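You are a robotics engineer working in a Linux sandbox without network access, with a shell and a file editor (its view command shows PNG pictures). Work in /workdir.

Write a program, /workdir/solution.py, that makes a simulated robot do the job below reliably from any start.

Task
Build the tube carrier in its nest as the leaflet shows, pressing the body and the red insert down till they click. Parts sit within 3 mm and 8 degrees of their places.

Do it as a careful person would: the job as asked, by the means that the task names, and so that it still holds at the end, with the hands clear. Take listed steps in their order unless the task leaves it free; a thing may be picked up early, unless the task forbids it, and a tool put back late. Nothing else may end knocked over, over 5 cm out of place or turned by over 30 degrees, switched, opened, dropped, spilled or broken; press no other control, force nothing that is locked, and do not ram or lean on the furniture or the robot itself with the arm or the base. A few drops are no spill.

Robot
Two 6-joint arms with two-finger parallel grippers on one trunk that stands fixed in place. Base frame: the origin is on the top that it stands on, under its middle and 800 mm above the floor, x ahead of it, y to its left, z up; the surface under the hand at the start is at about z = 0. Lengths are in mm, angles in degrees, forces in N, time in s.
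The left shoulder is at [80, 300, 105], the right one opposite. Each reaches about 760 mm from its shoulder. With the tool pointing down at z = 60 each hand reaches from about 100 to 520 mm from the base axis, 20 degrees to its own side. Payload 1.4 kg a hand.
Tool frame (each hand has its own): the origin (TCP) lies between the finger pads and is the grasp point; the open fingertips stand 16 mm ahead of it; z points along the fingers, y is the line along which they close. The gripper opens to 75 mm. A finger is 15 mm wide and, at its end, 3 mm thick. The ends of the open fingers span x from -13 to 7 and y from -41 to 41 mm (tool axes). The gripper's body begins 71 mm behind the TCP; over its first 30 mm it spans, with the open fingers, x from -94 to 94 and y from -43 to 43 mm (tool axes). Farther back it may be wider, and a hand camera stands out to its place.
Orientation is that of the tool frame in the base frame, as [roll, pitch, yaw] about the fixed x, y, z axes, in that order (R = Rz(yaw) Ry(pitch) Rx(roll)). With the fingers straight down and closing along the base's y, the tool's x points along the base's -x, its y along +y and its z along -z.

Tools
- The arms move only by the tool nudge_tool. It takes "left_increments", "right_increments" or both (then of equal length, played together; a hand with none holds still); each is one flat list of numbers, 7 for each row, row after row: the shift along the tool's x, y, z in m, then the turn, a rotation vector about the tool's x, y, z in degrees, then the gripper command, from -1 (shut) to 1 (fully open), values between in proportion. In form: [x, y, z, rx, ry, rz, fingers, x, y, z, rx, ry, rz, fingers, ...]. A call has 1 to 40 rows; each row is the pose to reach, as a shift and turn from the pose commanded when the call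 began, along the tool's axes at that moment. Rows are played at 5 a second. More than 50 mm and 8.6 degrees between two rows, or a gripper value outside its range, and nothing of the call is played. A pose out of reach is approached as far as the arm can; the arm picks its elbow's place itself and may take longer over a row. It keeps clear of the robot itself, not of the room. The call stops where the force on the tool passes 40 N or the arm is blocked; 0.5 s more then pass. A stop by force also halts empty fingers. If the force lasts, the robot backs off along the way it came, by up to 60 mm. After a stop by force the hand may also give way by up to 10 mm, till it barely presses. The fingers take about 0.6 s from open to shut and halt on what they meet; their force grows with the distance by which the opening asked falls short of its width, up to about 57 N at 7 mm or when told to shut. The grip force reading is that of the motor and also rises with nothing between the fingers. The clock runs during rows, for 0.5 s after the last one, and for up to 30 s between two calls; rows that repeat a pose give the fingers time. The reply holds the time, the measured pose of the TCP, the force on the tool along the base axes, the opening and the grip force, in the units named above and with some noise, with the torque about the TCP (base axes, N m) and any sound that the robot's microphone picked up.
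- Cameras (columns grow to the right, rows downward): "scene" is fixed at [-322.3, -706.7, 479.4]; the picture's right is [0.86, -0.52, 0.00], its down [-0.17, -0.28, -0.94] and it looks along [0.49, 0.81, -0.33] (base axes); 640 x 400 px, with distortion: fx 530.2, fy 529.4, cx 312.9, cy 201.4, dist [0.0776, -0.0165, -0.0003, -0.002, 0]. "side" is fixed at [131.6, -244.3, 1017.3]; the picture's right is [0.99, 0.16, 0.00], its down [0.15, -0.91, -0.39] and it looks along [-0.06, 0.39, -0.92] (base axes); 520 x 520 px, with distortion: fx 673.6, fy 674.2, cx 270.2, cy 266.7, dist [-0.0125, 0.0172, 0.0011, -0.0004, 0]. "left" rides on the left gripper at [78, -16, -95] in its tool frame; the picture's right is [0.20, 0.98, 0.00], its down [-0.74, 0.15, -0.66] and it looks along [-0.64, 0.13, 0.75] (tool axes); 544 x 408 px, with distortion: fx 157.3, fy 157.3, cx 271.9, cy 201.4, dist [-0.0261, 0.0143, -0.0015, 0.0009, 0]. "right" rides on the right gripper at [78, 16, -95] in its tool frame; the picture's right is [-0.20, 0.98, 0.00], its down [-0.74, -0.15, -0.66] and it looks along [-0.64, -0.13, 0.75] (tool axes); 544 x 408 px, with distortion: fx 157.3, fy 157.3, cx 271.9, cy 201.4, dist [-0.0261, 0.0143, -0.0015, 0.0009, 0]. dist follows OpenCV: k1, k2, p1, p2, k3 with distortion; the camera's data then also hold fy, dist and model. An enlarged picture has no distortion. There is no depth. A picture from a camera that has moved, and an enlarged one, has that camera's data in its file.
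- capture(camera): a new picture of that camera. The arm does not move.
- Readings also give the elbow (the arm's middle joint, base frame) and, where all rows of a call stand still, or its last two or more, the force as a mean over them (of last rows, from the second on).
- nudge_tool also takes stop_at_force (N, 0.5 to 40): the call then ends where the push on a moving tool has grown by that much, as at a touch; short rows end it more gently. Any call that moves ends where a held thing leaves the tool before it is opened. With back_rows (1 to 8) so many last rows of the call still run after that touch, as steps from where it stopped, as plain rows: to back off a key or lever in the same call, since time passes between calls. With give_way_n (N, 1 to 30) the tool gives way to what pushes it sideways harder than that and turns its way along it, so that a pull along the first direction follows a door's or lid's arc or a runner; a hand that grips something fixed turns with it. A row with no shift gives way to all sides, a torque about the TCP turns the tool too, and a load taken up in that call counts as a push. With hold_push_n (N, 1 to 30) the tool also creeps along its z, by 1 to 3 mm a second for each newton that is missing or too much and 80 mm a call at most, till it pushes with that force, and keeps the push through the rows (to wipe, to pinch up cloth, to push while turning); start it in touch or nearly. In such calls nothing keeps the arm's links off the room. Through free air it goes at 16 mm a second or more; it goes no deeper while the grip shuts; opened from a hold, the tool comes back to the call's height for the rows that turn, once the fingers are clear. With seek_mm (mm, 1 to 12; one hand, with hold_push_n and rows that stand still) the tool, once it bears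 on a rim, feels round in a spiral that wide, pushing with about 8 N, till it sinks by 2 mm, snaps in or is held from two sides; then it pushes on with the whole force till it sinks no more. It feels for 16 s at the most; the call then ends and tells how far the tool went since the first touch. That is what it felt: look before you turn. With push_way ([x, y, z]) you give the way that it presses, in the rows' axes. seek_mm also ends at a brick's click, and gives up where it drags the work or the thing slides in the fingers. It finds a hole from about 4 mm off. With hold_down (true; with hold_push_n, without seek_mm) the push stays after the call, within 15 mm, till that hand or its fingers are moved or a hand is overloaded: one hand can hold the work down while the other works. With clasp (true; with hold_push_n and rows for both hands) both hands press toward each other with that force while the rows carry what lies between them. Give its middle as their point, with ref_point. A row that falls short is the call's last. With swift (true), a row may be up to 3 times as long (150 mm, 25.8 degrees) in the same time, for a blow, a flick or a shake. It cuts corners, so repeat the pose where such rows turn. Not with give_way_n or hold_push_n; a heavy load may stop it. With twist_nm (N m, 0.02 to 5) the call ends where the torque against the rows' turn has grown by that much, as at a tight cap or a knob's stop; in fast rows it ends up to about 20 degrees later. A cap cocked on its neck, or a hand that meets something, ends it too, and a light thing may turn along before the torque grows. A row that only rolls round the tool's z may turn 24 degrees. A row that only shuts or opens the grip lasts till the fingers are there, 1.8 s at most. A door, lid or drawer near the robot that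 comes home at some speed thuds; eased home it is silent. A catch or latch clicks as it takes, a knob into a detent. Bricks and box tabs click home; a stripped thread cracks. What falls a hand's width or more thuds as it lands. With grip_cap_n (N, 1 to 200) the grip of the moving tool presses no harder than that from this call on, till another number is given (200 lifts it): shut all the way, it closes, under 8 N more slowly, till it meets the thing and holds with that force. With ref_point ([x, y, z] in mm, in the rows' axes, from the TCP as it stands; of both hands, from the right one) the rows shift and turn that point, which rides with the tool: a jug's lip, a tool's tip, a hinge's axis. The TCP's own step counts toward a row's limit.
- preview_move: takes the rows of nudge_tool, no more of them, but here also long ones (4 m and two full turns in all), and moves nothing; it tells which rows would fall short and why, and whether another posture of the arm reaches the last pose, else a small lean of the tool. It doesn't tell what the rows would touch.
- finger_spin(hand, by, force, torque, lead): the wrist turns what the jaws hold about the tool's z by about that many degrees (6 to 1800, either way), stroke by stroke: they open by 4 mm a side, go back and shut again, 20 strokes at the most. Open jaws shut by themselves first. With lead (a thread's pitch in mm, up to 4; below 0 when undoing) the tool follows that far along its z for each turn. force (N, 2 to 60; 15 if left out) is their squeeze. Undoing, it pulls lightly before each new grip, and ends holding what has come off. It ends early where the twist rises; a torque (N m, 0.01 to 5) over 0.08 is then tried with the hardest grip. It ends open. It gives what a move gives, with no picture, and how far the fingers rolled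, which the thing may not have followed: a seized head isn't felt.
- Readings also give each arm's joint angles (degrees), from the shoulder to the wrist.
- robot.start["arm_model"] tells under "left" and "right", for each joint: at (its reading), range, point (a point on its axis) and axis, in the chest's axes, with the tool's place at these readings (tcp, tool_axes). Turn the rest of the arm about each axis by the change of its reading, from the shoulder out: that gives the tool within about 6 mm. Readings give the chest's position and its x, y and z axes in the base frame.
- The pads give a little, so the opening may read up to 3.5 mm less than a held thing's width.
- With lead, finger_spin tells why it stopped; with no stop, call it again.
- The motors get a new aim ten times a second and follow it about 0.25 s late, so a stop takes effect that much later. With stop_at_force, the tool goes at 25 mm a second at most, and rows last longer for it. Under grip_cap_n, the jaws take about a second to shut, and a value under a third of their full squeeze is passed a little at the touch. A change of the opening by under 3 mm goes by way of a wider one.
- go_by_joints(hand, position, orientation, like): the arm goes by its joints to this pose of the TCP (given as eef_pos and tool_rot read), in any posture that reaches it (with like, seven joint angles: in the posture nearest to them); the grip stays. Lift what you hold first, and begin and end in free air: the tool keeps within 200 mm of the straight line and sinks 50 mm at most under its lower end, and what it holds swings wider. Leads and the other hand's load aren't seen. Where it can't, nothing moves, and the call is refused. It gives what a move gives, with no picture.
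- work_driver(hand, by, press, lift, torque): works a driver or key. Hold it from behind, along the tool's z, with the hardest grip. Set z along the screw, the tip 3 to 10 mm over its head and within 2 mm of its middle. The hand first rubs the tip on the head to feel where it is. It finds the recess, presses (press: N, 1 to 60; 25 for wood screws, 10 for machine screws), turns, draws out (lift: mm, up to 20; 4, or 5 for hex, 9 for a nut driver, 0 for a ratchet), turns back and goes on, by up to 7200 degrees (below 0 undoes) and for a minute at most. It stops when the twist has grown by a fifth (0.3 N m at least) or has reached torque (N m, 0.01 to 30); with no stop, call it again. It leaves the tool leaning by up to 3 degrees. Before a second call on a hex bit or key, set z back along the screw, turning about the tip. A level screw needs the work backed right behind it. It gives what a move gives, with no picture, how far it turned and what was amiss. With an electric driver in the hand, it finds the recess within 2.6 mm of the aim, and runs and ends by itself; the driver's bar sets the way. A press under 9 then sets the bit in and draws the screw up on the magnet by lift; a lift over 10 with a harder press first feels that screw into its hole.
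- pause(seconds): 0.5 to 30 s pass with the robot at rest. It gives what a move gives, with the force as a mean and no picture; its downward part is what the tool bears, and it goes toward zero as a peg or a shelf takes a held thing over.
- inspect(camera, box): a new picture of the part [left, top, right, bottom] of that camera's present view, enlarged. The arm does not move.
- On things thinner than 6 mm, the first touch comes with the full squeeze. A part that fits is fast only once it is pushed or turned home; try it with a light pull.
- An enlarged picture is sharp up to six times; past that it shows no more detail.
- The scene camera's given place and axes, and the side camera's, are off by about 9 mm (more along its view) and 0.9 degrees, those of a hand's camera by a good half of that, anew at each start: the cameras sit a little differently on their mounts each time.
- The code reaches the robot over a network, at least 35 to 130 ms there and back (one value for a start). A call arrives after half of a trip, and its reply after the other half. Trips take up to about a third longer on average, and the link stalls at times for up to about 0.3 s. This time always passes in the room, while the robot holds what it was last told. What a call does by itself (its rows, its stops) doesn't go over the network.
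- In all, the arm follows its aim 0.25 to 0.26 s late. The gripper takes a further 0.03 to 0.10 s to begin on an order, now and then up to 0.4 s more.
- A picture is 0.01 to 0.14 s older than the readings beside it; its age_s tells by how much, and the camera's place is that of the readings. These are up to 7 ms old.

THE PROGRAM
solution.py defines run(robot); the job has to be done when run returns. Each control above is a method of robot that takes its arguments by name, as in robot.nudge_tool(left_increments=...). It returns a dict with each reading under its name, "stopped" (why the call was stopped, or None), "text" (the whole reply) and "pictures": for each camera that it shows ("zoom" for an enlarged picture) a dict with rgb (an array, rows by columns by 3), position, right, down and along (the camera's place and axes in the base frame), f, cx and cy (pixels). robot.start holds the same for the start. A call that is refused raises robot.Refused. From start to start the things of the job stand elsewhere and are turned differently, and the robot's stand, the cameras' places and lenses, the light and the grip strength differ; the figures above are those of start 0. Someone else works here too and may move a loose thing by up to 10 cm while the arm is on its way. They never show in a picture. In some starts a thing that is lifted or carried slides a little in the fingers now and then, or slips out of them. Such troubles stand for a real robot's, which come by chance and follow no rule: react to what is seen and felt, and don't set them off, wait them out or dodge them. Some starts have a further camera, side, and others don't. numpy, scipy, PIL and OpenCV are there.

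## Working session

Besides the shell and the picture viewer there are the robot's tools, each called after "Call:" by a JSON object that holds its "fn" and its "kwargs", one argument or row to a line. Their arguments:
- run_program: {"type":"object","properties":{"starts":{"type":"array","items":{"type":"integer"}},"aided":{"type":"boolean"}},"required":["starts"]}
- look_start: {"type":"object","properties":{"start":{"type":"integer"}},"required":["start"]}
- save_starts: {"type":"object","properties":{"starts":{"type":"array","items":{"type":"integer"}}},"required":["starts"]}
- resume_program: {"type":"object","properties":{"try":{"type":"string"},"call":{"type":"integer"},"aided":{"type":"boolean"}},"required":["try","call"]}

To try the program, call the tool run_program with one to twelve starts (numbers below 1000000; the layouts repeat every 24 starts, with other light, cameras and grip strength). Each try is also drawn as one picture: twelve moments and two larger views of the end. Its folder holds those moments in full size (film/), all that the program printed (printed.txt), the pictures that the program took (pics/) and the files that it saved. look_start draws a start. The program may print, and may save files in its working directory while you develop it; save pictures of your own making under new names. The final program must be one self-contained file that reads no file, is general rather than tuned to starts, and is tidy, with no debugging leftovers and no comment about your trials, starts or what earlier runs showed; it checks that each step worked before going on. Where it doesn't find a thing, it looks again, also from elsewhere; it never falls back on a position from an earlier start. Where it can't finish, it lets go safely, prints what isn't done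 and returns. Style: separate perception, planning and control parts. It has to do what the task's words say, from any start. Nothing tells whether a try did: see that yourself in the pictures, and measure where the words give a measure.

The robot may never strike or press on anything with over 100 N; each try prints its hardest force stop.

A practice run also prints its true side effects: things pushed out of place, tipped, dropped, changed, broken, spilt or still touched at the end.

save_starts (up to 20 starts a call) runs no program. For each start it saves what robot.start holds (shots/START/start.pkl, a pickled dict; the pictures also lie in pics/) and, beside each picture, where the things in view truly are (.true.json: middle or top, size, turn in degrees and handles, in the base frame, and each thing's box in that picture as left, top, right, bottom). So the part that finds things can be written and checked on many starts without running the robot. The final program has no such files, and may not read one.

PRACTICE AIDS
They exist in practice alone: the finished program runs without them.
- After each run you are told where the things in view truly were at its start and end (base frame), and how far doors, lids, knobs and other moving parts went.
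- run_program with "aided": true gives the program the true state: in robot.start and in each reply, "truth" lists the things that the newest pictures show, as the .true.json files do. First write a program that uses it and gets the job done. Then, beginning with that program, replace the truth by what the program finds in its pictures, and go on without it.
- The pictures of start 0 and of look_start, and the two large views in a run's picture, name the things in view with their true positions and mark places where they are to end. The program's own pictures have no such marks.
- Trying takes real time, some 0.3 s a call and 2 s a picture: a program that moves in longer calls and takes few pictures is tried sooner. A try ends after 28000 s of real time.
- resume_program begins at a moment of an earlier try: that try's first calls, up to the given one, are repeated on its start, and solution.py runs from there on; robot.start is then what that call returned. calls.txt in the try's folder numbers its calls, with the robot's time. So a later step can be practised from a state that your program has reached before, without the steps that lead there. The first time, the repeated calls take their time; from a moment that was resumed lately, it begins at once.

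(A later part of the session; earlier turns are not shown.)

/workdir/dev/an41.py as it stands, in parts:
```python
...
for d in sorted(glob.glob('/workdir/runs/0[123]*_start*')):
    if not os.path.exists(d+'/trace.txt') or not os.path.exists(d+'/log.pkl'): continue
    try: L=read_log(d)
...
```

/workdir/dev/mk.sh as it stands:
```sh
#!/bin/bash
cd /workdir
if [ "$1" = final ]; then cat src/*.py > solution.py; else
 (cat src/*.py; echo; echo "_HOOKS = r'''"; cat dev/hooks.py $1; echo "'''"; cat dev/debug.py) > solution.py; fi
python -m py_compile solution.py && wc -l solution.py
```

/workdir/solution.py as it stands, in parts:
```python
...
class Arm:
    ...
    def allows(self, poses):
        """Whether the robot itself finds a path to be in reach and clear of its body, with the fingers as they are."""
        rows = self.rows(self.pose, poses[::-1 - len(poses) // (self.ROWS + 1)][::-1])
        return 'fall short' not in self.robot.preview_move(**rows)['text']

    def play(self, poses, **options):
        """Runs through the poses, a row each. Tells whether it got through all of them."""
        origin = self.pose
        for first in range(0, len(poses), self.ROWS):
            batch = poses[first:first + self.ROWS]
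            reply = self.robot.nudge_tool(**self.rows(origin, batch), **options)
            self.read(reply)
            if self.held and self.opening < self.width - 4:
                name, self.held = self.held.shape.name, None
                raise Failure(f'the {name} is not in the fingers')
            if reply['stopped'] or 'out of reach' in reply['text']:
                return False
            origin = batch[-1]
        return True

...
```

```bash
cd /workdir; cat src/a_base.py src/b_shapes.py src/d_detect.py
```

```text
"""Builds the tube carrier in its nest: foot, brass ring, blue capsule, body, red insert.

The arm's readings are only good to some millimetres and degrees, so every fine move is steered by the hand
camera: the outlines of the fingers and of the turned parts are fitted to enlarged pictures, and the hand is
moved by the difference that it sees. Lengths are in mm, angles in degrees, forces in N.
"""
from dataclasses import dataclass, replace
from functools import partial

import cv2
import numpy as np
from numpy.lib.stride_tricks import sliding_window_view
from scipy.ndimage import gaussian_filter1d, maximum_filter
from scipy.spatial import KDTree
from scipy.spatial.transform import Rotation


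# ======================================================================================================
# Geometry
# ======================================================================================================

X, Y, Z = np.eye(3)


def unit(v):
    return v / np.maximum(np.linalg.norm(v, axis=-1, keepdims=True), 1e-12)


def turn(axis, angle):
    return Rotation.from_rotvec(np.asarray(axis, float) * angle, degrees=True).as_matrix()


def rotation_vector(matrix):
    return Rotation.from_matrix(matrix).as_rotvec(degrees=True)


def angle_between(a, b):
    return float(np.degrees(np.arccos(np.clip(unit(a) @ unit(b), -1, 1))))


def lean(start, end):
    """The shortest rotation that takes one direction to another."""
    return turn(unit(np.cross(start, end + 1e-9 * X)), angle_between(start, end))


def wrap(angle):
    return (angle + 180) % 360 - 180


def level_distance(a, b):
    return float(np.hypot(a[0] - b[0], a[1] - b[1]))


def polar(radius, azimuth, z=0.0):
    return np.array([radius * np.cos(np.radians(azimuth)), radius * np.sin(np.radians(azimuth)), z])


class Pose:
    """A place p and axes R (as columns)."""

    def __init__(self, p=(0, 0, 0), R=None):
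        self.p = np.array(p, float)
        self.R = np.eye(3) if R is None else Rotation.from_matrix(R).as_matrix()

    @property
    def axis(self):
        return self.R[:, 2]

    def __matmul__(self, other):
        return Pose(self.outer(other.p), self.R @ other.R)

    def inverse(self):
        return Pose(-self.p @ self.R, self.R.T)

    def outer(self, points):
        return np.asarray(points, float) @ self.R.T + self.p

    def inner(self, points):
        return (np.asarray(points, float) - self.p) @ self.R

    def shifted(self, shift):
        return Pose(self.p + shift, self.R)

    def toward(self, other, share):
        twist = rotation_vector(other.R @ self.R.T)
        return Pose(self.p + share * (other.p - self.p), turn(twist, share) @ self.R)

    def gap(self, other):
        """Distance and angle to another pose."""
        return np.linalg.norm(other.p - self.p), np.linalg.norm(rotation_vector(other.R @ self.R.T))


def upward(pose):
    """The way up from a part: along its axis if it stands on either end, else plumb."""
    return pose.axis * np.sign(pose.axis[2]) if abs(pose.axis[2]) > 0.9 else Z


def off_line(offset, direction):
    return float(np.linalg.norm(np.cross(offset, unit(direction))))


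class Failure(Exception):
    """A step that cannot be completed."""


# ======================================================================================================
# Shapes of the parts and of the fingers
# ======================================================================================================

class Turned:
    """A solid of revolution. Its section is a list of (radius, height over its underside), anticlockwise. Its tint
    weighs the logarithms of red, green and blue so that it stands out from grey in light and shade alike. A disc of a
    given radius on its ends shows instead of their rims when it is seen end-on."""

    def __init__(self, name, section, tint=None, reversible=False, disc=None):
        self.name, self.section = name, np.array(section, float)
        self.tint, self.reversible, self.disc = tint, reversible, disc
        self.radius, self.height = self.section.max(axis=0)

    def end_radius(self, top):
        r, z = self.section.T
        return r[np.abs(z - top * self.height) < 5].max()

    def restings(self):
        """The directions that its axis may have after a fall: on either end, aslant, wedged, or on its side."""
        slope = (self.end_radius(True) - self.end_radius(False)) / self.height
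        standing = [Z] + [polar(0.35, azimuth, 1) for azimuth in range(0, 360, 45)]
        wedged = [polar(1, azimuth, 1) for azimuth in range(0, 360, 30)]
        lying = [polar(1, azimuth, slope) for azimuth in range(0, 180 if self.reversible else 360, 15)]
        return unit(np.array(standing + wedged + lying + ([] if self.reversible else [-axis for axis in standing])))

    def contains(self, points):
        squares, z = points[..., 0] ** 2 + points[..., 1] ** 2, points[..., 2]
        close = (squares < self.radius ** 2) & (z > 0) & (z < self.height)
        r, z, inside = np.sqrt(squares[close]), z[close], False
        for (r0, z0), (r1, z1) in zip(self.section, np.roll(self.section, -1, axis=0)):
            if z0 != z1:
                inside ^= ((z0 > z) != (z1 > z)) & (r < r0 + (z - z0) * (r1 - r0) / (z1 - z0) - 1e-3)
        close[close] = inside
        return close

    def edges(self, eye):
        """Points and tangents of its rims, and of its flanks' silhouettes as seen from the eye."""
        points, tangents = [], []
        eye_radius, eye_azimuth = np.hypot(eye[0], eye[1]), np.degrees(np.arctan2(eye[1], eye[0]))
        for (r, z), (r_next, z_next) in zip(self.section, np.roll(self.section, -1, axis=0)):
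            if r == 0:
                continue
            if self.disc and z in (0, self.height) and eye_radius < 0.4 * abs(eye[2]):
                r = self.disc
            angles = np.linspace(0, 2 * np.pi, int(30 + 4 * r), endpoint=False)
            radial = np.column_stack([np.cos(angles), np.sin(angles), 0 * angles])
            points.append(r * radial + z * Z)
            tangents.append(np.cross(Z, radial))
            if r_next == r < eye_radius and z_next > z + 3:
                heights = np.arange(z + 0.5, z_next - 0.4, 0.8)[:, None]
                for side in (-1, 1):
                    points.append(polar(r, eye_azimuth + side * np.degrees(np.arccos(r / eye_radius))) + heights * Z)
                    tangents.append(np.tile(Z, (len(heights), 1)))
        return np.concatenate(points), np.concatenate(tangents)


class Fingers:
    """Both fingers in the tool frame, at a given opening."""
    TIP = 16.0
    CENTRE, CORNERS = np.array([0.5, 0, TIP]), np.array([(-4.5, 0, TIP), (7, 0, TIP)])
    STROKES = (((7, 3.3, 13), (7, 7.04, -8), 20), ((7, 11.03, -20), (7, 16.04, -32), 10),
               ((6.7, 1.3, 15.7), (6.7, 2.0, 15.7), 4), ((5, 0.16, 15.5), (-3, 0.16, 15.5), 8),
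               ((-5.47, 0.16, 14), (-17.9, 0.16, 0), 16))

    def __init__(self, opening):
        self.half, self.tint = opening / 2, None

    @staticmethod
    def section(back):
        """A finger's least x and its thickness, so far behind its tip."""
        least_x = np.maximum(-4.5 - np.maximum(0.9 * back, 1.5 * back - 28), -94)
        return least_x, 3.3 + np.maximum(0.18 * back, 0.42 * back - 6)

    def contains(self, points):
        x, depth, back = points[..., 0], np.abs(points[..., 1]) - self.half, self.TIP - points[..., 2]
        least_x, thickness = self.section(back)
        return (back > -0.4) & (depth > -0.2) & (depth < thickness) & (x < 7.5) & (x > least_x)

    def surface(self, side):
        """Points over both faces of one finger."""
        points = []
        for back in (0, 6, 13, 21, 30, 40, 51, 63, 75, 87):
            least_x, thickness = self.section(back)
            for x in np.linspace(least_x, 7, 3 + back // 15):
                points += [(x, side * (self.half + depth), self.TIP - back) for depth in (0, min(thickness, 28))]
        return np.array(points)

    def edges(self, eye):
        points, tangents = [], []
        for side in (-1, 1):
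            for start, end, count in self.STROKES:
                stroke = (np.linspace(start, end, count) + self.half * Y) * (1, side, 1)
                points.append(stroke)
                tangents.append(np.tile(unit(stroke[-1] - stroke[0]), (count, 1)))
        return np.concatenate(points), np.concatenate(tangents)


SHAPES = {shape.name: shape for shape in (
    Turned('trunk', [(0, 0), (50, 0), (50, 45), (0, 45)]),
    Turned('nest', [(20.15, 0), (26.55, 0), (26.55, 5.6), (20.15, 6)]),
    Turned('foot', [(0, 1.7), (18.5, 1.7), (18.5, 5), (16.5, 5), (16.5, 9.5), (18.5, 9.5), (18.5, 12.2),
                    (16.5, 12.2), (16.5, 14.7), (18.5, 14.7), (18.5, 17), (13.45, 17), (12.45, 9), (0, 9)]),
    Turned('ring', [(6.55, 0), (11, 0), (11.85, 0.8), (11.85, 11.1), (11, 12), (7.5, 12)], tint=(0.6, 0.2, -0.8)),
    Turned('capsule', [(0, 0), (5.05, 0), (5.9, 0.9), (5.9, 11.1), (5.05, 12), (0, 12)],
           tint=(-0.7, 0, 0.7), reversible=True, disc=4.55),
    Turned('body', [(13, 0), (16.2, 0), (16.2, 27.5), (14.65, 29), (10.8, 29), (9.8, 8.5), (0, 8.5), (0, 4.5),
                    (12.4, 4.5)]),
    Turned('insert', [(6.9, 0), (8.2, 0), (9.2, 1), (9.2, 20), (13.2, 20), (13.2, 27.4), (12.6, 28), (10.25, 28),
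                      (6.9, 23)], tint=(0.8, -0.5, -0.3)))}
NEST_PLATE = 6.0
ORDER = ('foot', 'ring', 'capsule', 'body', 'insert')


@dataclass(frozen=True)
class Fit:
    """How a part goes in. Heights count from the nest's plate."""
    host: str           # what it goes into or onto
    seat: float         # the height of its underside at the end
    mouth: float        # the height at which its underside has to be in line
    rim: float          # the height at which the fingertips would meet the host
    play: float         # how far it can sit off the host's axis
    grip_depth: float   # how far down its side the fingers reach
    catch: float = 0    # how far over its seat it rests on its catch
    clicks: int = 0     # how many catches hold in the carrier once its own has clicked


FITS = {'foot': Fit('nest', 0, 6, 6, 1.7, 8.5),
        'ring': Fit('foot', 9, 17, 17, 1.4, 6),
        'capsule': Fit('ring', 9, 21, 21, 0.8, 6),
        'body': Fit('foot', 17, 21, 17, 0.3, 14, catch=4, clicks=1),
        'insert': Fit('body', 26, 46, 46, 0.3, 5.5, catch=1.5, clicks=2)}


# ======================================================================================================
# Perception: finding things on the table
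# ======================================================================================================

TABLE_CORNER, TABLE_SIZE = np.array([-130, -270]), (620, 940)
TOP_RIMS = {'nest': (20.15, 26.55), 'foot': (13.4, 18.5), 'ring': (7.2, 11.7), 'capsule': (5.7,), 'body': (11, 16),
            'insert': (7, 10.5, 13.3)}


def plan_view(view, height, slant):
    """The picture's logarithm laid on a level plane at 1 mm a pixel, where that is seen with no more than a given
    slant, and the place of its first pixel."""
    x, y = np.meshgrid(*(np.arange(n, dtype=np.float32) + start for n, start in zip(TABLE_SIZE, TABLE_CORNER)))
    pixels = view.project(np.dstack([x, y, np.full_like(x, height)]))
    seen = view.shows(pixels) & (np.hypot(x - view.pose.p[0], y - view.pose.p[1]) < slant * (view.pose.p[2] - height))
    left, top, columns, rows = cv2.boundingRect(seen.astype(np.uint8))
    part = np.s_[top:top + rows + 1, left:left + columns + 1]
    return np.log(view.colours(pixels[part]) + 20), seen[part], TABLE_CORNER + (left, top)


def annulus(radius, width):
    """A soft ring of unit weight, and the doubled angle of its normal."""
    size = int(radius + 3 * width) + 1
    y, x = np.mgrid[-size:size + 1, -size:size + 1]
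    ring = np.exp(-0.5 * ((np.hypot(x, y) - radius) / width) ** 2)
    return (ring / ring.sum()).astype(np.float32), (2 * np.arctan2(y, x)).astype(np.float32)


def roundness(field, radius, width):
    """For each pixel: how well the edges on a ring about it run along that ring."""
    ring, angle = annulus(radius, width)
    return cv2.filter2D(field[0], -1, ring * np.cos(angle)) + cv2.filter2D(field[1], -1, ring * np.sin(angle))


def tint_contrast(plan, shape):
    """For each pixel: how much more of a part's tint there is within its radius than around it."""
    tint = plan @ np.float32(shape.tint)
    inside, around = annulus(0.7 * shape.radius, 1.5)[0], annulus(shape.radius + 7, 1.5)[0]
    return cv2.filter2D(tint, -1, inside) - cv2.filter2D(tint, -1, around)


def peaks(score, least, spacing, corner, height):
    """The scores and points of a plan's local maxima, the highest first."""
    rows, columns = np.nonzero((score > least) & (score == maximum_filter(score, spacing)))
    found = [(float(score[row, column]), np.r_[corner + (column, row), height]) for row, column in zip(rows, columns)]
    return sorted(found, key=lambda peak: -peak[0])


@dataclass
class Hint:
    """A place in a wide picture that looks like the top of an upright thing."""
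    name: str
    score: float
    base: np.ndarray

    @property
    def top(self):
        return self.base + SHAPES[self.name].height * Z


def hints_of(view, name):
    """Where the rims and the colour of a thing's top face show in a wide picture."""
    shape, base = SHAPES[name], NEST_PLATE * (name == 'nest')
    plan, seen, corner = plan_view(view, base + shape.height, slant=1.6)
    field = edge_field(plan, 0.8, 0.02)
    score = np.max([np.mean([roundness(field, scale * radius, 0.8) for radius in TOP_RIMS[name]], axis=0)
                    for scale in (0.9, 0.95, 1, 1.05, 1.1)], axis=0)
    if shape.tint:
        score = 0.6 * score + np.clip(tint_contrast(plan, shape), -0.3, 0.4)
    return [Hint(name, *peak) for peak in peaks(score * seen, 0.5, 21, corner, base)]


def blobs_of(view, shape):
    """Points at which a wide picture shows something of a part's size and colour, however it may lie."""
    height, radius = 0.8 * shape.radius, np.hypot(shape.radius, 0.35 * shape.height)
    plan, seen, corner = plan_view(view, height, slant=1.4)
    score = roundness(edge_field(plan, 0.8, 0.02) * seen, radius, 0.15 * radius) * radius / 6
    if shape.tint:
        score = 0.4 * np.tanh(score) + np.tanh(1.5 * tint_contrast(plan, shape))
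    return [point for _, point in peaks(score * seen, 0.7, 27, corner, height)]


def sightings(view):
    """The round things in a wide picture: for each, the hints at what it may be, the best one first."""
    groups = []
    for hint in sorted((hint for name in TOP_RIMS for hint in hints_of(view, name)), key=lambda hint: -hint.score):
        for group in groups:
            if off_line(hint.top - group[0].top, hint.top - view.pose.p) < 0.8 * SHAPES[group[0].name].radius:
                group.append(hint)
                break
        else:
            groups.append([hint])
    return groups


@dataclass
class Leaflet:
    """The leaning leaflet, as an obstacle: the frame's y runs along its lower edge and x points behind it."""
    frame: Pose
    span: tuple
    WIDTH, HEIGHT, SLOPE = 420, 270, 0.505

    def distance(self, points):
        x, y, z = np.moveaxis(self.frame.inner(points), -1, 0)
        before = (self.SLOPE * z - x) / np.hypot(1, self.SLOPE)
        outside = np.stack([before, self.span[0] - y, y - self.span[1], z - self.HEIGHT])
        return np.linalg.norm(np.maximum(outside, 0), axis=0) + np.minimum(outside.max(axis=0), 0)

    def agrees_with(self, other, point):
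        apart = self.frame.inner(point)[0] - other.frame.inner(point)[0]
        return abs(apart) < 45 and self.frame.gap(other.frame)[1] < 10


def find_leaflet(view, origin):
    """The leaflet by its lower edge: the nearest long straight line across the table, ahead of a point on it. What
    is hidden of that line counts to it."""
    plan, seen, corner = plan_view(view, origin[2], slant=2.4)
    field = np.dstack([*edge_field(plan, 1.2, 0.015), seen]).astype(np.float32)
    offsets, steps = np.arange(130, 420), np.arange(-520, 420, 4)
    window, lines = Leaflet.WIDTH // 4, []
    for yaw in np.arange(-32, 32, 0.5):
        frame = Pose(origin, turn(Z, yaw))
        first = frame.outer((offsets[0], steps[0], 0))[:2] - corner
        warp = np.column_stack([4 * frame.R[:2, 1], frame.R[:2, 0], first])
        turned = cv2.warpAffine(field, warp, (len(steps), len(offsets)), flags=cv2.INTER_LINEAR | cv2.WARP_INVERSE_MAP)
        agreement = np.maximum(turned @ polar(1, 2 * yaw), 0)
        sums = np.cumsum(turned[..., 2] * (agreement - 0.3), axis=1)
        sums = sums[:, window:] - sums[:, :-window]
        lines += [(sums[i].max(), yaw, offsets[i], sums[i]) for i in np.nonzero(sums.max(axis=1) > 10)[0]]
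    if not lines:
        return None
    best, yaw, _, _ = max(lines, key=lambda line: line[0])
    parallel = [line for line in lines if line[1] == yaw and line[0] > 0.6 * best]
    score, _, offset, row = min(parallel, key=lambda line: line[2])
    starts = steps[:-window][row > score - 2]
    return Leaflet(Pose(origin, turn(Z, yaw)) @ Pose(offset * X), (starts.min(), starts.max() + Leaflet.WIDTH))
```

```bash
cd /workdir; dev/mk.sh final; python dev/names.py solution.py; awk 'length>120' solution.py | wc -l; grep -nE "open\(|pickle|truth|print\(" solution.py; md5sum solution.py; rm -r dev/src_v7; cp -r src dev/src_v7
```

```text
1769 solution.py
undefined: set()
unused: ['run']
0
854:    def is_open(self, point):
861:        return self.is_open(point) and not (self.built and level_distance(point, self.seen['nest'].pose.p) < 35)
880:                  if self.is_open(point) and (shape.tint or not self.neighbours(point, 12, name))][:4]
1765:        print(f'Not put in: {", ".join(ORDER[len(builder.done):])} ({mishap}).')
1769:        print(f'The hand is not clear: {mishap}.')
07b4a22af5698f8ce4139eab44fb2780  solution.py
```

Call:
{"fn": "run_program", "kwargs": {
  "starts": [134,135,136,137,138,139,140,141,142,143,144,145]
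}}

```text
start 134: the program ran to its end; ended at 272 s after 299 calls; force stops 0; side effects: none; picture: runs/058_start134/film.png
truly, at the start (base frame, mm): ribbed carrier foot middle [90.0, 126.0, 9.0], turned 58.0 degrees; brass ballast ring middle [117.0, 38.0, 6.0], turned 148.0 degrees; blue chip capsule middle [108.0, -125.0, 6.0], turned -113.0 degrees; numbered carrier body middle [224.0, 280.0, 15.0], turned 42.0 degrees; red funnel insert middle [222.0, 174.0, 14.0], turned 119.0 degrees; red plug middle [377.0, -277.0, 7.0], turned -90.0 degrees; blue plug middle [377.0, -343.0, 7.0], turned -90.0 degrees; red plug middle [377.0, -213.0, 7.0], turned -90.0 degrees; carrier leaflet middle [444.0, 206.0, 133.0], turned -92.0 degrees; green plug middle [377.0, -147.0, 7.0], turned -90.0 degrees; red lead middle [250.0, -245.0, 3.0]; green plug middle [377.0, -83.0, 7.0], turned -90.0 degrees; green lead middle [250.0, -115.0, 3.0]
truly, at the end (base frame, mm): ribbed carrier foot middle [183.0, 99.0, 15.0], turned 59.0 degrees; brass ballast ring middle [183.0, 99.0, 21.0], turned 167.0 degrees; blue chip capsule middle [183.0, 99.0, 21.0], turned 11.0 degrees; numbered carrier body middle [183.0, 99.0, 38.0], turned -40.0 degrees; red funnel insert middle [183.0, 99.0, 46.0], turned 97.0 degrees; red plug middle [377.0, -277.0, 7.0], turned -90.0 degrees; blue plug middle [377.0, -343.0, 7.0], turned -90.0 degrees; red plug middle [377.0, -213.0, 7.0], turned -90.0 degrees; green plug middle [377.0, -147.0, 7.0], turned -90.0 degrees; red lead middle [250.0, -245.0, 3.0]; carrier leaflet middle [444.0, 206.0, 133.0], turned -92.0 degrees; green plug middle [377.0, -83.0, 7.0], turned -90.0 degrees; green lead middle [250.0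, -115.0, 3.0]

start 135: the program ran to its end; ended at 279 s after 298 calls; force stops 0; side effects: none; picture: runs/058_start135/film.png
truly, at the start (base frame, mm): ribbed carrier foot middle [289.0, 200.0, 9.0], turned -156.0 degrees; brass ballast ring middle [165.0, 242.0, 6.0], turned 101.0 degrees; blue chip capsule middle [315.0, 129.0, 6.0], turned 68.0 degrees; numbered carrier body middle [294.0, 80.0, 15.0], turned -175.0 degrees; red funnel insert middle [272.0, 139.0, 14.0], turned 42.0 degrees; blue plug middle [377.0, -293.0, 7.0], turned -90.0 degrees; red plug middle [377.0, -227.0, 7.0], turned -90.0 degrees; carrier leaflet middle [471.0, 269.0, 133.0], turned -83.0 degrees; red plug middle [377.0, -163.0, 7.0], turned -90.0 degrees; red lead middle [250.0, -195.0, 3.0]; green plug middle [377.0, -97.0, 7.0], turned -90.0 degrees; green plug middle [377.0, -33.0, 7.0], turned -90.0 degrees; green lead middle [250.0, -65.0, 3.0]
truly, at the end (base frame, mm): ribbed carrier foot middle [183.0, 150.0, 15.0], turned 86.0 degrees; brass ballast ring middle [182.0, 150.0, 21.0], turned 34.0 degrees; blue chip capsule middle [183.0, 150.0, 21.0], turned 62.0 degrees; numbered carrier body middle [183.0, 150.0, 38.0], turned 179.0 degrees; red funnel insert middle [183.0, 150.0, 46.0], turned 30.0 degrees; blue plug middle [377.0, -293.0, 7.0], turned -90.0 degrees; red plug middle [377.0, -227.0, 7.0], turned -90.0 degrees; red plug middle [377.0, -163.0, 7.0], turned -90.0 degrees; red lead middle [250.0, -195.0, 3.0]; carrier leaflet middle [471.0, 269.0, 133.0], turned -83.0 degrees; green plug middle [377.0, -97.0, 7.0], turned -90.0 degrees; green plug middle [377.0, -33.0, 7.0], turned -90.0 degrees; green lead middle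 [250.0, -65.0, 3.0]

start 136: the program ran to its end; ended at 329 s after 305 calls; force stops 0; side effects: none; picture: runs/058_start136/film.png
truly, at the start (base frame, mm): ribbed carrier foot middle [130.0, 439.0, 9.0], turned -89.0 degrees; brass ballast ring middle [167.0, 502.0, 6.0], turned 157.0 degrees; blue chip capsule middle [277.0, 194.0, 6.0], turned 92.0 degrees; numbered carrier body middle [259.0, 308.0, 15.0], turned -85.0 degrees; red funnel insert middle [226.0, 162.0, 14.0], turned 109.0 degrees; blue plug middle [377.0, -193.0, 7.0], turned -90.0 degrees; red plug middle [377.0, -127.0, 7.0], turned -90.0 degrees; red plug middle [377.0, -63.0, 7.0], turned -90.0 degrees; red lead middle [250.0, -95.0, 3.0]; green plug middle [377.0, 3.0, 7.0], turned -90.0 degrees; carrier leaflet middle [449.0, 475.0, 133.0], turned -84.0 degrees; green plug middle [377.0, 67.0, 7.0], turned -90.0 degrees; green lead middle [250.0, 35.0, 3.0]
truly, at the end (base frame, mm): ribbed carrier foot middle [183.0, 250.0, 15.0], turned -88.0 degrees; brass ballast ring middle [183.0, 250.0, 21.0], turned 148.0 degrees; blue chip capsule middle [182.0, 250.0, 21.0], turned 121.0 degrees; numbered carrier body middle [183.0, 250.0, 38.0], turned -70.0 degrees; red funnel insert middle [183.0, 250.0, 46.0], turned 155.0 degrees; blue plug middle [377.0, -193.0, 7.0], turned -90.0 degrees; red plug middle [377.0, -127.0, 7.0], turned -90.0 degrees; green lead middle [250.0, 35.0, 3.0]; red plug middle [377.0, -63.0, 7.0], turned -90.0 degrees; red lead middle [250.0, -95.0, 3.0]; green plug middle [377.0, 67.0, 7.0], turned -90.0 degrees; green plug middle [377.0, 3.0, 7.0], turned -90.0 degrees

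start 137: the program ran to its end; ended at 284 s after 296 calls; force stops 0; side effects: none; picture: runs/058_start137/film.png
truly, at the start (base frame, mm): ribbed carrier foot middle [110.0, 99.0, 9.0], turned 20.0 degrees; brass ballast ring middle [134.0, -100.0, 6.0], turned 119.0 degrees; blue chip capsule middle [109.0, -18.0, 6.0], turned 16.0 degrees; numbered carrier body middle [148.0, 197.0, 15.0], turned -115.0 degrees; red funnel insert middle [256.0, 95.0, 14.0], turned -148.0 degrees; red plug middle [377.0, -327.0, 7.0], turned -90.0 degrees; red plug middle [377.0, -263.0, 7.0], turned -90.0 degrees; blue plug middle [377.0, -393.0, 7.0], turned -90.0 degrees; green plug middle [377.0, -197.0, 7.0], turned -90.0 degrees; carrier leaflet middle [447.0, 228.0, 133.0], turned -88.0 degrees; red lead middle [250.0, -295.0, 3.0]; green plug middle [377.0, -133.0, 7.0], turned -90.0 degrees; green lead middle [250.0, -165.0, 3.0]
truly, at the end (base frame, mm): ribbed carrier foot middle [184.0, 50.0, 15.0], turned 21.0 degrees; brass ballast ring middle [184.0, 50.0, 21.0], turned -167.0 degrees; blue chip capsule middle [184.0, 50.0, 21.0], turned 12.0 degrees; numbered carrier body middle [184.0, 50.0, 38.0], turned -170.0 degrees; red funnel insert middle [184.0, 50.0, 46.0], turned -165.0 degrees; red plug middle [377.0, -327.0, 7.0], turned -90.0 degrees; red plug middle [377.0, -263.0, 7.0], turned -90.0 degrees; blue plug middle [377.0, -393.0, 7.0], turned -90.0 degrees; green plug middle [377.0, -197.0, 7.0], turned -90.0 degrees; red lead middle [250.0, -295.0, 3.0]; green plug middle [377.0, -133.0, 7.0], turned -90.0 degrees; carrier leaflet middle [447.0, 228.0, 133.0], turned -88.0 degrees; green lead middle [250.0, -165.0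, 3.0]

start 138: the program ran to its end; ended at 314 s after 319 calls; force stops 0; side effects: none; picture: runs/058_start138/film.png
truly, at the start (base frame, mm): ribbed carrier foot middle [229.0, 154.0, 9.0], turned -48.0 degrees; brass ballast ring middle [314.0, 7.0, 6.0], turned -154.0 degrees; blue chip capsule middle [243.0, 57.0, 6.0], turned -59.0 degrees; numbered carrier body middle [230.0, 253.0, 15.0], turned -170.0 degrees; red funnel insert middle [21.0, 156.0, 14.0], turned -178.0 degrees; red plug middle [377.0, -327.0, 7.0], turned -90.0 degrees; red plug middle [377.0, -263.0, 7.0], turned -90.0 degrees; blue plug middle [377.0, -393.0, 7.0], turned -90.0 degrees; green plug middle [377.0, -197.0, 7.0], turned -90.0 degrees; red lead middle [250.0, -295.0, 3.0]; green plug middle [377.0, -133.0, 7.0], turned -90.0 degrees; carrier leaflet middle [481.0, 184.0, 133.0], turned -83.0 degrees; green lead middle [250.0, -165.0, 3.0]
truly, at the end (base frame, mm): ribbed carrier foot middle [184.0, 50.0, 15.0], turned -41.0 degrees; brass ballast ring middle [184.0, 50.0, 21.0], turned -169.0 degrees; blue chip capsule middle [184.0, 51.0, 21.0], turned -118.0 degrees; numbered carrier body middle [184.0, 50.0, 38.0], turned 120.0 degrees; red funnel insert middle [184.0, 50.0, 46.0], turned 145.0 degrees; red plug middle [377.0, -327.0, 7.0], turned -90.0 degrees; red plug middle [377.0, -263.0, 7.0], turned -90.0 degrees; blue plug middle [377.0, -393.0, 7.0], turned -90.0 degrees; green plug middle [377.0, -197.0, 7.0], turned -90.0 degrees; red lead middle [250.0, -295.0, 3.0]; green plug middle [377.0, -133.0, 7.0], turned -90.0 degrees; green lead middle [250.0, -165.0, 3.0]; carrier leaflet middle [481.0, 184.0, 133.0], turned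 -83.0 degrees

start 139: the program ran to its end; ended at 368 s after 314 calls; force stops 0; side effects: none; picture: runs/058_start139/film.png
truly, at the start (base frame, mm): ribbed carrier foot middle [249.0, 294.0, 9.0], turned 102.0 degrees; brass ballast ring middle [158.0, 224.0, 6.0], turned 104.0 degrees; blue chip capsule middle [244.0, 147.0, 6.0], turned -10.0 degrees; numbered carrier body middle [208.0, 219.0, 15.0], turned 102.0 degrees; red funnel insert middle [241.0, 94.0, 14.0], turned -170.0 degrees; red plug middle [377.0, -277.0, 7.0], turned -90.0 degrees; blue plug middle [377.0, -343.0, 7.0], turned -90.0 degrees; red plug middle [377.0, -213.0, 7.0], turned -90.0 degrees; carrier leaflet middle [461.0, 254.0, 133.0], turned -86.0 degrees; green plug middle [377.0, -147.0, 7.0], turned -90.0 degrees; red lead middle [250.0, -245.0, 3.0]; green plug middle [377.0, -83.0, 7.0], turned -90.0 degrees; green lead middle [250.0, -115.0, 3.0]
truly, at the end (base frame, mm): ribbed carrier foot middle [183.0, 100.0, 15.0], turned -57.0 degrees; brass ballast ring middle [183.0, 100.0, 21.0], turned 62.0 degrees; blue chip capsule middle [183.0, 101.0, 21.0], turned -99.0 degrees; numbered carrier body middle [183.0, 100.0, 38.0], turned 61.0 degrees; red funnel insert middle [183.0, 100.0, 46.0], turned 140.0 degrees; red plug middle [377.0, -277.0, 7.0], turned -90.0 degrees; blue plug middle [377.0, -343.0, 7.0], turned -90.0 degrees; red plug middle [377.0, -213.0, 7.0], turned -90.0 degrees; green plug middle [377.0, -147.0, 7.0], turned -90.0 degrees; red lead middle [250.0, -245.0, 3.0]; carrier leaflet middle [461.0, 254.0, 133.0], turned -86.0 degrees; green plug middle [377.0, -83.0, 7.0], turned -90.0 degrees; green lead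 middle [250.0, -115.0, 3.0]

start 140: the program ran to its end; ended at 386 s after 318 calls; force stops 0; side effects: none; picture: runs/058_start140/film.png
truly, at the start (base frame, mm): ribbed carrier foot middle [206.0, 249.0, 9.0], turned 36.0 degrees; brass ballast ring middle [190.0, 110.0, 6.0], turned 147.0 degrees; blue chip capsule middle [259.0, -15.0, 6.0], turned -151.0 degrees; numbered carrier body middle [145.0, 165.0, 15.0], turned 48.0 degrees; red funnel insert middle [59.0, -134.0, 14.0], turned 129.0 degrees; carrier leaflet middle [394.0, 211.0, 133.0], turned -89.0 degrees; red plug middle [327.0, -327.0, 7.0], turned -90.0 degrees; red plug middle [327.0, -263.0, 7.0], turned -90.0 degrees; blue plug middle [327.0, -393.0, 7.0], turned -90.0 degrees; green plug middle [327.0, -197.0, 7.0], turned -90.0 degrees; red lead middle [200.0, -295.0, 3.0]; green plug middle [327.0, -133.0, 7.0], turned -90.0 degrees; green lead middle [200.0, -165.0, 3.0]
truly, at the end (base frame, mm): ribbed carrier foot middle [134.0, 49.0, 15.0], turned -28.0 degrees; brass ballast ring middle [134.0, 50.0, 21.0], turned 129.0 degrees; blue chip capsule middle [134.0, 49.0, 21.0], turned -156.0 degrees; numbered carrier body middle [134.0, 49.0, 38.0], turned 13.0 degrees; red funnel insert middle [134.0, 49.0, 46.0], turned -118.0 degrees; red plug middle [327.0, -327.0, 7.0], turned -90.0 degrees; red plug middle [327.0, -263.0, 7.0], turned -90.0 degrees; blue plug middle [327.0, -393.0, 7.0], turned -90.0 degrees; green plug middle [327.0, -197.0, 7.0], turned -90.0 degrees; carrier leaflet middle [394.0, 211.0, 133.0], turned -89.0 degrees; red lead middle [200.0, -295.0, 3.0]; green plug middle [327.0, -133.0, 7.0], turned -90.0 degrees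; green lead middle [200.0, -165.0, 3.0]

start 141: the program ran to its end; ended at 275 s after 295 calls; force stops 0; side effects: none; picture: runs/058_start141/film.png
truly, at the start (base frame, mm): ribbed carrier foot middle [144.0, 50.0, 9.0], turned -58.0 degrees; brass ballast ring middle [250.0, 39.0, 6.0], turned -163.0 degrees; blue chip capsule middle [228.0, 260.0, 6.0], turned 178.0 degrees; numbered carrier body middle [264.0, 98.0, 15.0], turned 42.0 degrees; red funnel insert middle [219.0, 343.0, 14.0], turned -12.0 degrees; blue plug middle [377.0, -293.0, 7.0], turned -90.0 degrees; red plug middle [377.0, -227.0, 7.0], turned -90.0 degrees; carrier leaflet middle [412.0, 392.0, 133.0], turned -86.0 degrees; red plug middle [377.0, -163.0, 7.0], turned -90.0 degrees; red lead middle [250.0, -195.0, 3.0]; green plug middle [377.0, -97.0, 7.0], turned -90.0 degrees; green plug middle [377.0, -33.0, 7.0], turned -90.0 degrees; green lead middle [250.0, -65.0, 3.0]
truly, at the end (base frame, mm): ribbed carrier foot middle [183.0, 150.0, 15.0], turned -28.0 degrees; brass ballast ring middle [183.0, 149.0, 21.0], turned -153.0 degrees; blue chip capsule middle [182.0, 149.0, 21.0], turned 126.0 degrees; numbered carrier body middle [183.0, 150.0, 38.0], turned 48.0 degrees; red funnel insert middle [183.0, 150.0, 46.0], turned -99.0 degrees; blue plug middle [377.0, -293.0, 7.0], turned -90.0 degrees; red plug middle [377.0, -227.0, 7.0], turned -90.0 degrees; red plug middle [377.0, -163.0, 7.0], turned -90.0 degrees; carrier leaflet middle [412.0, 392.0, 133.0], turned -86.0 degrees; red lead middle [250.0, -195.0, 3.0]; green plug middle [377.0, -97.0, 7.0], turned -90.0 degrees; green plug middle [377.0, -33.0, 7.0], turned -90.0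 degrees; green lead middle [250.0, -65.0, 3.0]

start 142: the program ran to its end; ended at 254 s after 281 calls; force stops 0; side effects: none; picture: runs/058_start142/film.png
truly, at the start (base frame, mm): ribbed carrier foot middle [91.0, 96.0, 9.0], turned 89.0 degrees; brass ballast ring middle [254.0, 407.0, 6.0], turned -145.0 degrees; blue chip capsule middle [39.0, 153.0, 6.0], turned -140.0 degrees; numbered carrier body middle [250.0, 211.0, 15.0], turned 49.0 degrees; red funnel insert middle [182.0, 235.0, 14.0], turned 85.0 degrees; blue plug middle [377.0, -293.0, 7.0], turned -90.0 degrees; red plug middle [377.0, -227.0, 7.0], turned -90.0 degrees; carrier leaflet middle [449.0, 320.0, 133.0], turned -90.0 degrees; red plug middle [377.0, -163.0, 7.0], turned -90.0 degrees; red lead middle [250.0, -195.0, 3.0]; green plug middle [377.0, -97.0, 7.0], turned -90.0 degrees; green plug middle [377.0, -33.0, 7.0], turned -90.0 degrees; green lead middle [250.0, -65.0, 3.0]
truly, at the end (base frame, mm): ribbed carrier foot middle [183.0, 150.0, 15.0], turned 79.0 degrees; brass ballast ring middle [183.0, 150.0, 21.0], turned 134.0 degrees; blue chip capsule middle [183.0, 150.0, 21.0], turned -130.0 degrees; numbered carrier body middle [183.0, 150.0, 38.0], turned 24.0 degrees; red funnel insert middle [183.0, 150.0, 46.0], turned 24.0 degrees; blue plug middle [377.0, -293.0, 7.0], turned -90.0 degrees; red plug middle [377.0, -227.0, 7.0], turned -90.0 degrees; red plug middle [377.0, -163.0, 7.0], turned -90.0 degrees; carrier leaflet middle [449.0, 320.0, 133.0], turned -90.0 degrees; red lead middle [250.0, -195.0, 3.0]; green plug middle [377.0, -97.0, 7.0], turned -90.0 degrees; green plug middle [377.0, -33.0, 7.0], turned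 -90.0 degrees; green lead middle [250.0, -65.0, 3.0]

start 143: the program ran to its end; ended at 7401 s after 1473 calls; force stops 0; side effects: none; picture: runs/058_start143/film.png
truly, at the start (base frame, mm): ribbed carrier foot middle [146.0, 247.0, 9.0], turned 140.0 degrees; brass ballast ring middle [93.0, 68.0, 6.0], turned 48.0 degrees; blue chip capsule middle [115.0, -79.0, 6.0], turned -96.0 degrees; numbered carrier body middle [81.0, 167.0, 15.0], turned 79.0 degrees; red funnel insert middle [138.0, 149.0, 14.0], turned -17.0 degrees; red plug middle [377.0, -327.0, 7.0], turned -90.0 degrees; red plug middle [377.0, -263.0, 7.0], turned -90.0 degrees; carrier leaflet middle [422.0, 237.0, 133.0], turned -83.0 degrees; blue plug middle [377.0, -393.0, 7.0], turned -90.0 degrees; green plug middle [377.0, -197.0, 7.0], turned -90.0 degrees; red lead middle [250.0, -295.0, 3.0]; green plug middle [377.0, -133.0, 7.0], turned -90.0 degrees; green lead middle [250.0, -165.0, 3.0]
truly, at the end (base frame, mm): ribbed carrier foot middle [92.0, 323.0, 9.0], turned 147.0 degrees; brass ballast ring middle [93.0, 68.0, 6.0], turned 48.0 degrees; blue chip capsule middle [115.0, -79.0, 6.0], turned -96.0 degrees; numbered carrier body middle [81.0, 167.0, 15.0], turned 79.0 degrees; red funnel insert middle [138.0, 149.0, 14.0], turned -17.0 degrees; red plug middle [377.0, -327.0, 7.0], turned -90.0 degrees; red plug middle [377.0, -263.0, 7.0], turned -90.0 degrees; blue plug middle [377.0, -393.0, 7.0], turned -90.0 degrees; green plug middle [377.0, -197.0, 7.0], turned -90.0 degrees; carrier leaflet middle [422.0, 237.0, 133.0], turned -83.0 degrees; red lead middle [250.0, -295.0, 3.0]; green plug middle [377.0, -133.0, 7.0], turned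 -90.0 degrees; green lead middle [250.0, -165.0, 3.0]
Not put in: foot, ring, capsule, body, insert (cannot find the foot).

start 144: the program ran to its end; ended at 294 s after 269 calls; force stops 0; side effects: none; picture: runs/058_start144/film.png
truly, at the start (base frame, mm): ribbed carrier foot middle [171.0, 138.0, 9.0], turned -89.0 degrees; brass ballast ring middle [175.0, -8.0, 6.0], turned 91.0 degrees; blue chip capsule middle [166.0, -45.0, 6.0], turned -113.0 degrees; numbered carrier body middle [37.0, 160.0, 15.0], turned -123.0 degrees; red funnel insert middle [216.0, 235.0, 14.0], turned 148.0 degrees; red plug middle [327.0, -327.0, 7.0], turned -90.0 degrees; carrier leaflet middle [407.0, 227.0, 133.0], turned -92.0 degrees; red plug middle [327.0, -263.0, 7.0], turned -90.0 degrees; blue plug middle [327.0, -393.0, 7.0], turned -90.0 degrees; green plug middle [327.0, -197.0, 7.0], turned -90.0 degrees; red lead middle [200.0, -295.0, 3.0]; green plug middle [327.0, -133.0, 7.0], turned -90.0 degrees; green lead middle [200.0, -165.0, 3.0]
truly, at the end (base frame, mm): ribbed carrier foot middle [133.0, 50.0, 15.0], turned -107.0 degrees; brass ballast ring middle [133.0, 50.0, 21.0], turned 117.0 degrees; blue chip capsule middle [132.0, 49.0, 21.0], turned -115.0 degrees; numbered carrier body middle [133.0, 50.0, 38.0], turned -118.0 degrees; red funnel insert middle [133.0, 50.0, 46.0], turned 76.0 degrees; red plug middle [327.0, -327.0, 7.0], turned -90.0 degrees; red plug middle [327.0, -263.0, 7.0], turned -90.0 degrees; blue plug middle [327.0, -393.0, 7.0], turned -90.0 degrees; green plug middle [327.0, -197.0, 7.0], turned -90.0 degrees; red lead middle [200.0, -295.0, 3.0]; carrier leaflet middle [407.0,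 227.0, 133.0], turned -92.0 degrees; green plug middle [327.0, -133.0, 7.0], turned -90.0 degrees; green lead middle [200.0, -165.0, 3.0]

start 145: the program ran to its end; ended at 349 s after 326 calls; force stops 0; side effects: none; picture: runs/058_start145/film.png
truly, at the start (base frame, mm): ribbed carrier foot middle [164.0, 141.0, 9.0], turned 147.0 degrees; brass ballast ring middle [288.0, 163.0, 6.0], turned -180.0 degrees; blue chip capsule middle [14.0, 114.0, 6.0], turned -116.0 degrees; numbered carrier body middle [132.0, -79.0, 15.0], turned 66.0 degrees; red funnel insert middle [250.0, 94.0, 14.0], turned 72.0 degrees; red plug middle [377.0, -327.0, 7.0], turned -90.0 degrees; red plug middle [377.0, -263.0, 7.0], turned -90.0 degrees; blue plug middle [377.0, -393.0, 7.0], turned -90.0 degrees; carrier leaflet middle [431.0, 237.0, 133.0], turned -89.0 degrees; green plug middle [377.0, -197.0, 7.0], turned -90.0 degrees; red lead middle [250.0, -295.0, 3.0]; green plug middle [377.0, -133.0, 7.0], turned -90.0 degrees; green lead middle [250.0, -165.0, 3.0]
truly, at the end (base frame, mm): ribbed carrier foot middle [182.0, 49.0, 15.0], turned 123.0 degrees; brass ballast ring middle [182.0, 49.0, 21.0], turned -144.0 degrees; blue chip capsule middle [182.0, 49.0, 21.0], turned -142.0 degrees; numbered carrier body middle [182.0, 49.0, 38.0], turned 111.0 degrees; red funnel insert middle [182.0, 49.0, 46.0], turned 74.0 degrees; red plug middle [377.0, -327.0, 7.0], turned -90.0 degrees; red plug middle [377.0, -263.0, 7.0], turned -90.0 degrees; blue plug middle [377.0, -393.0, 7.0], turned -90.0 degrees; green plug middle [377.0, -197.0, 7.0], turned -90.0 degrees; carrier leaflet middle [431.0, 237.0, 133.0], turned -89.0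 degrees; red lead middle [250.0, -295.0, 3.0]; green plug middle [377.0, -133.0, 7.0], turned -90.0 degrees; green lead middle [250.0, -165.0, 3.0]
```

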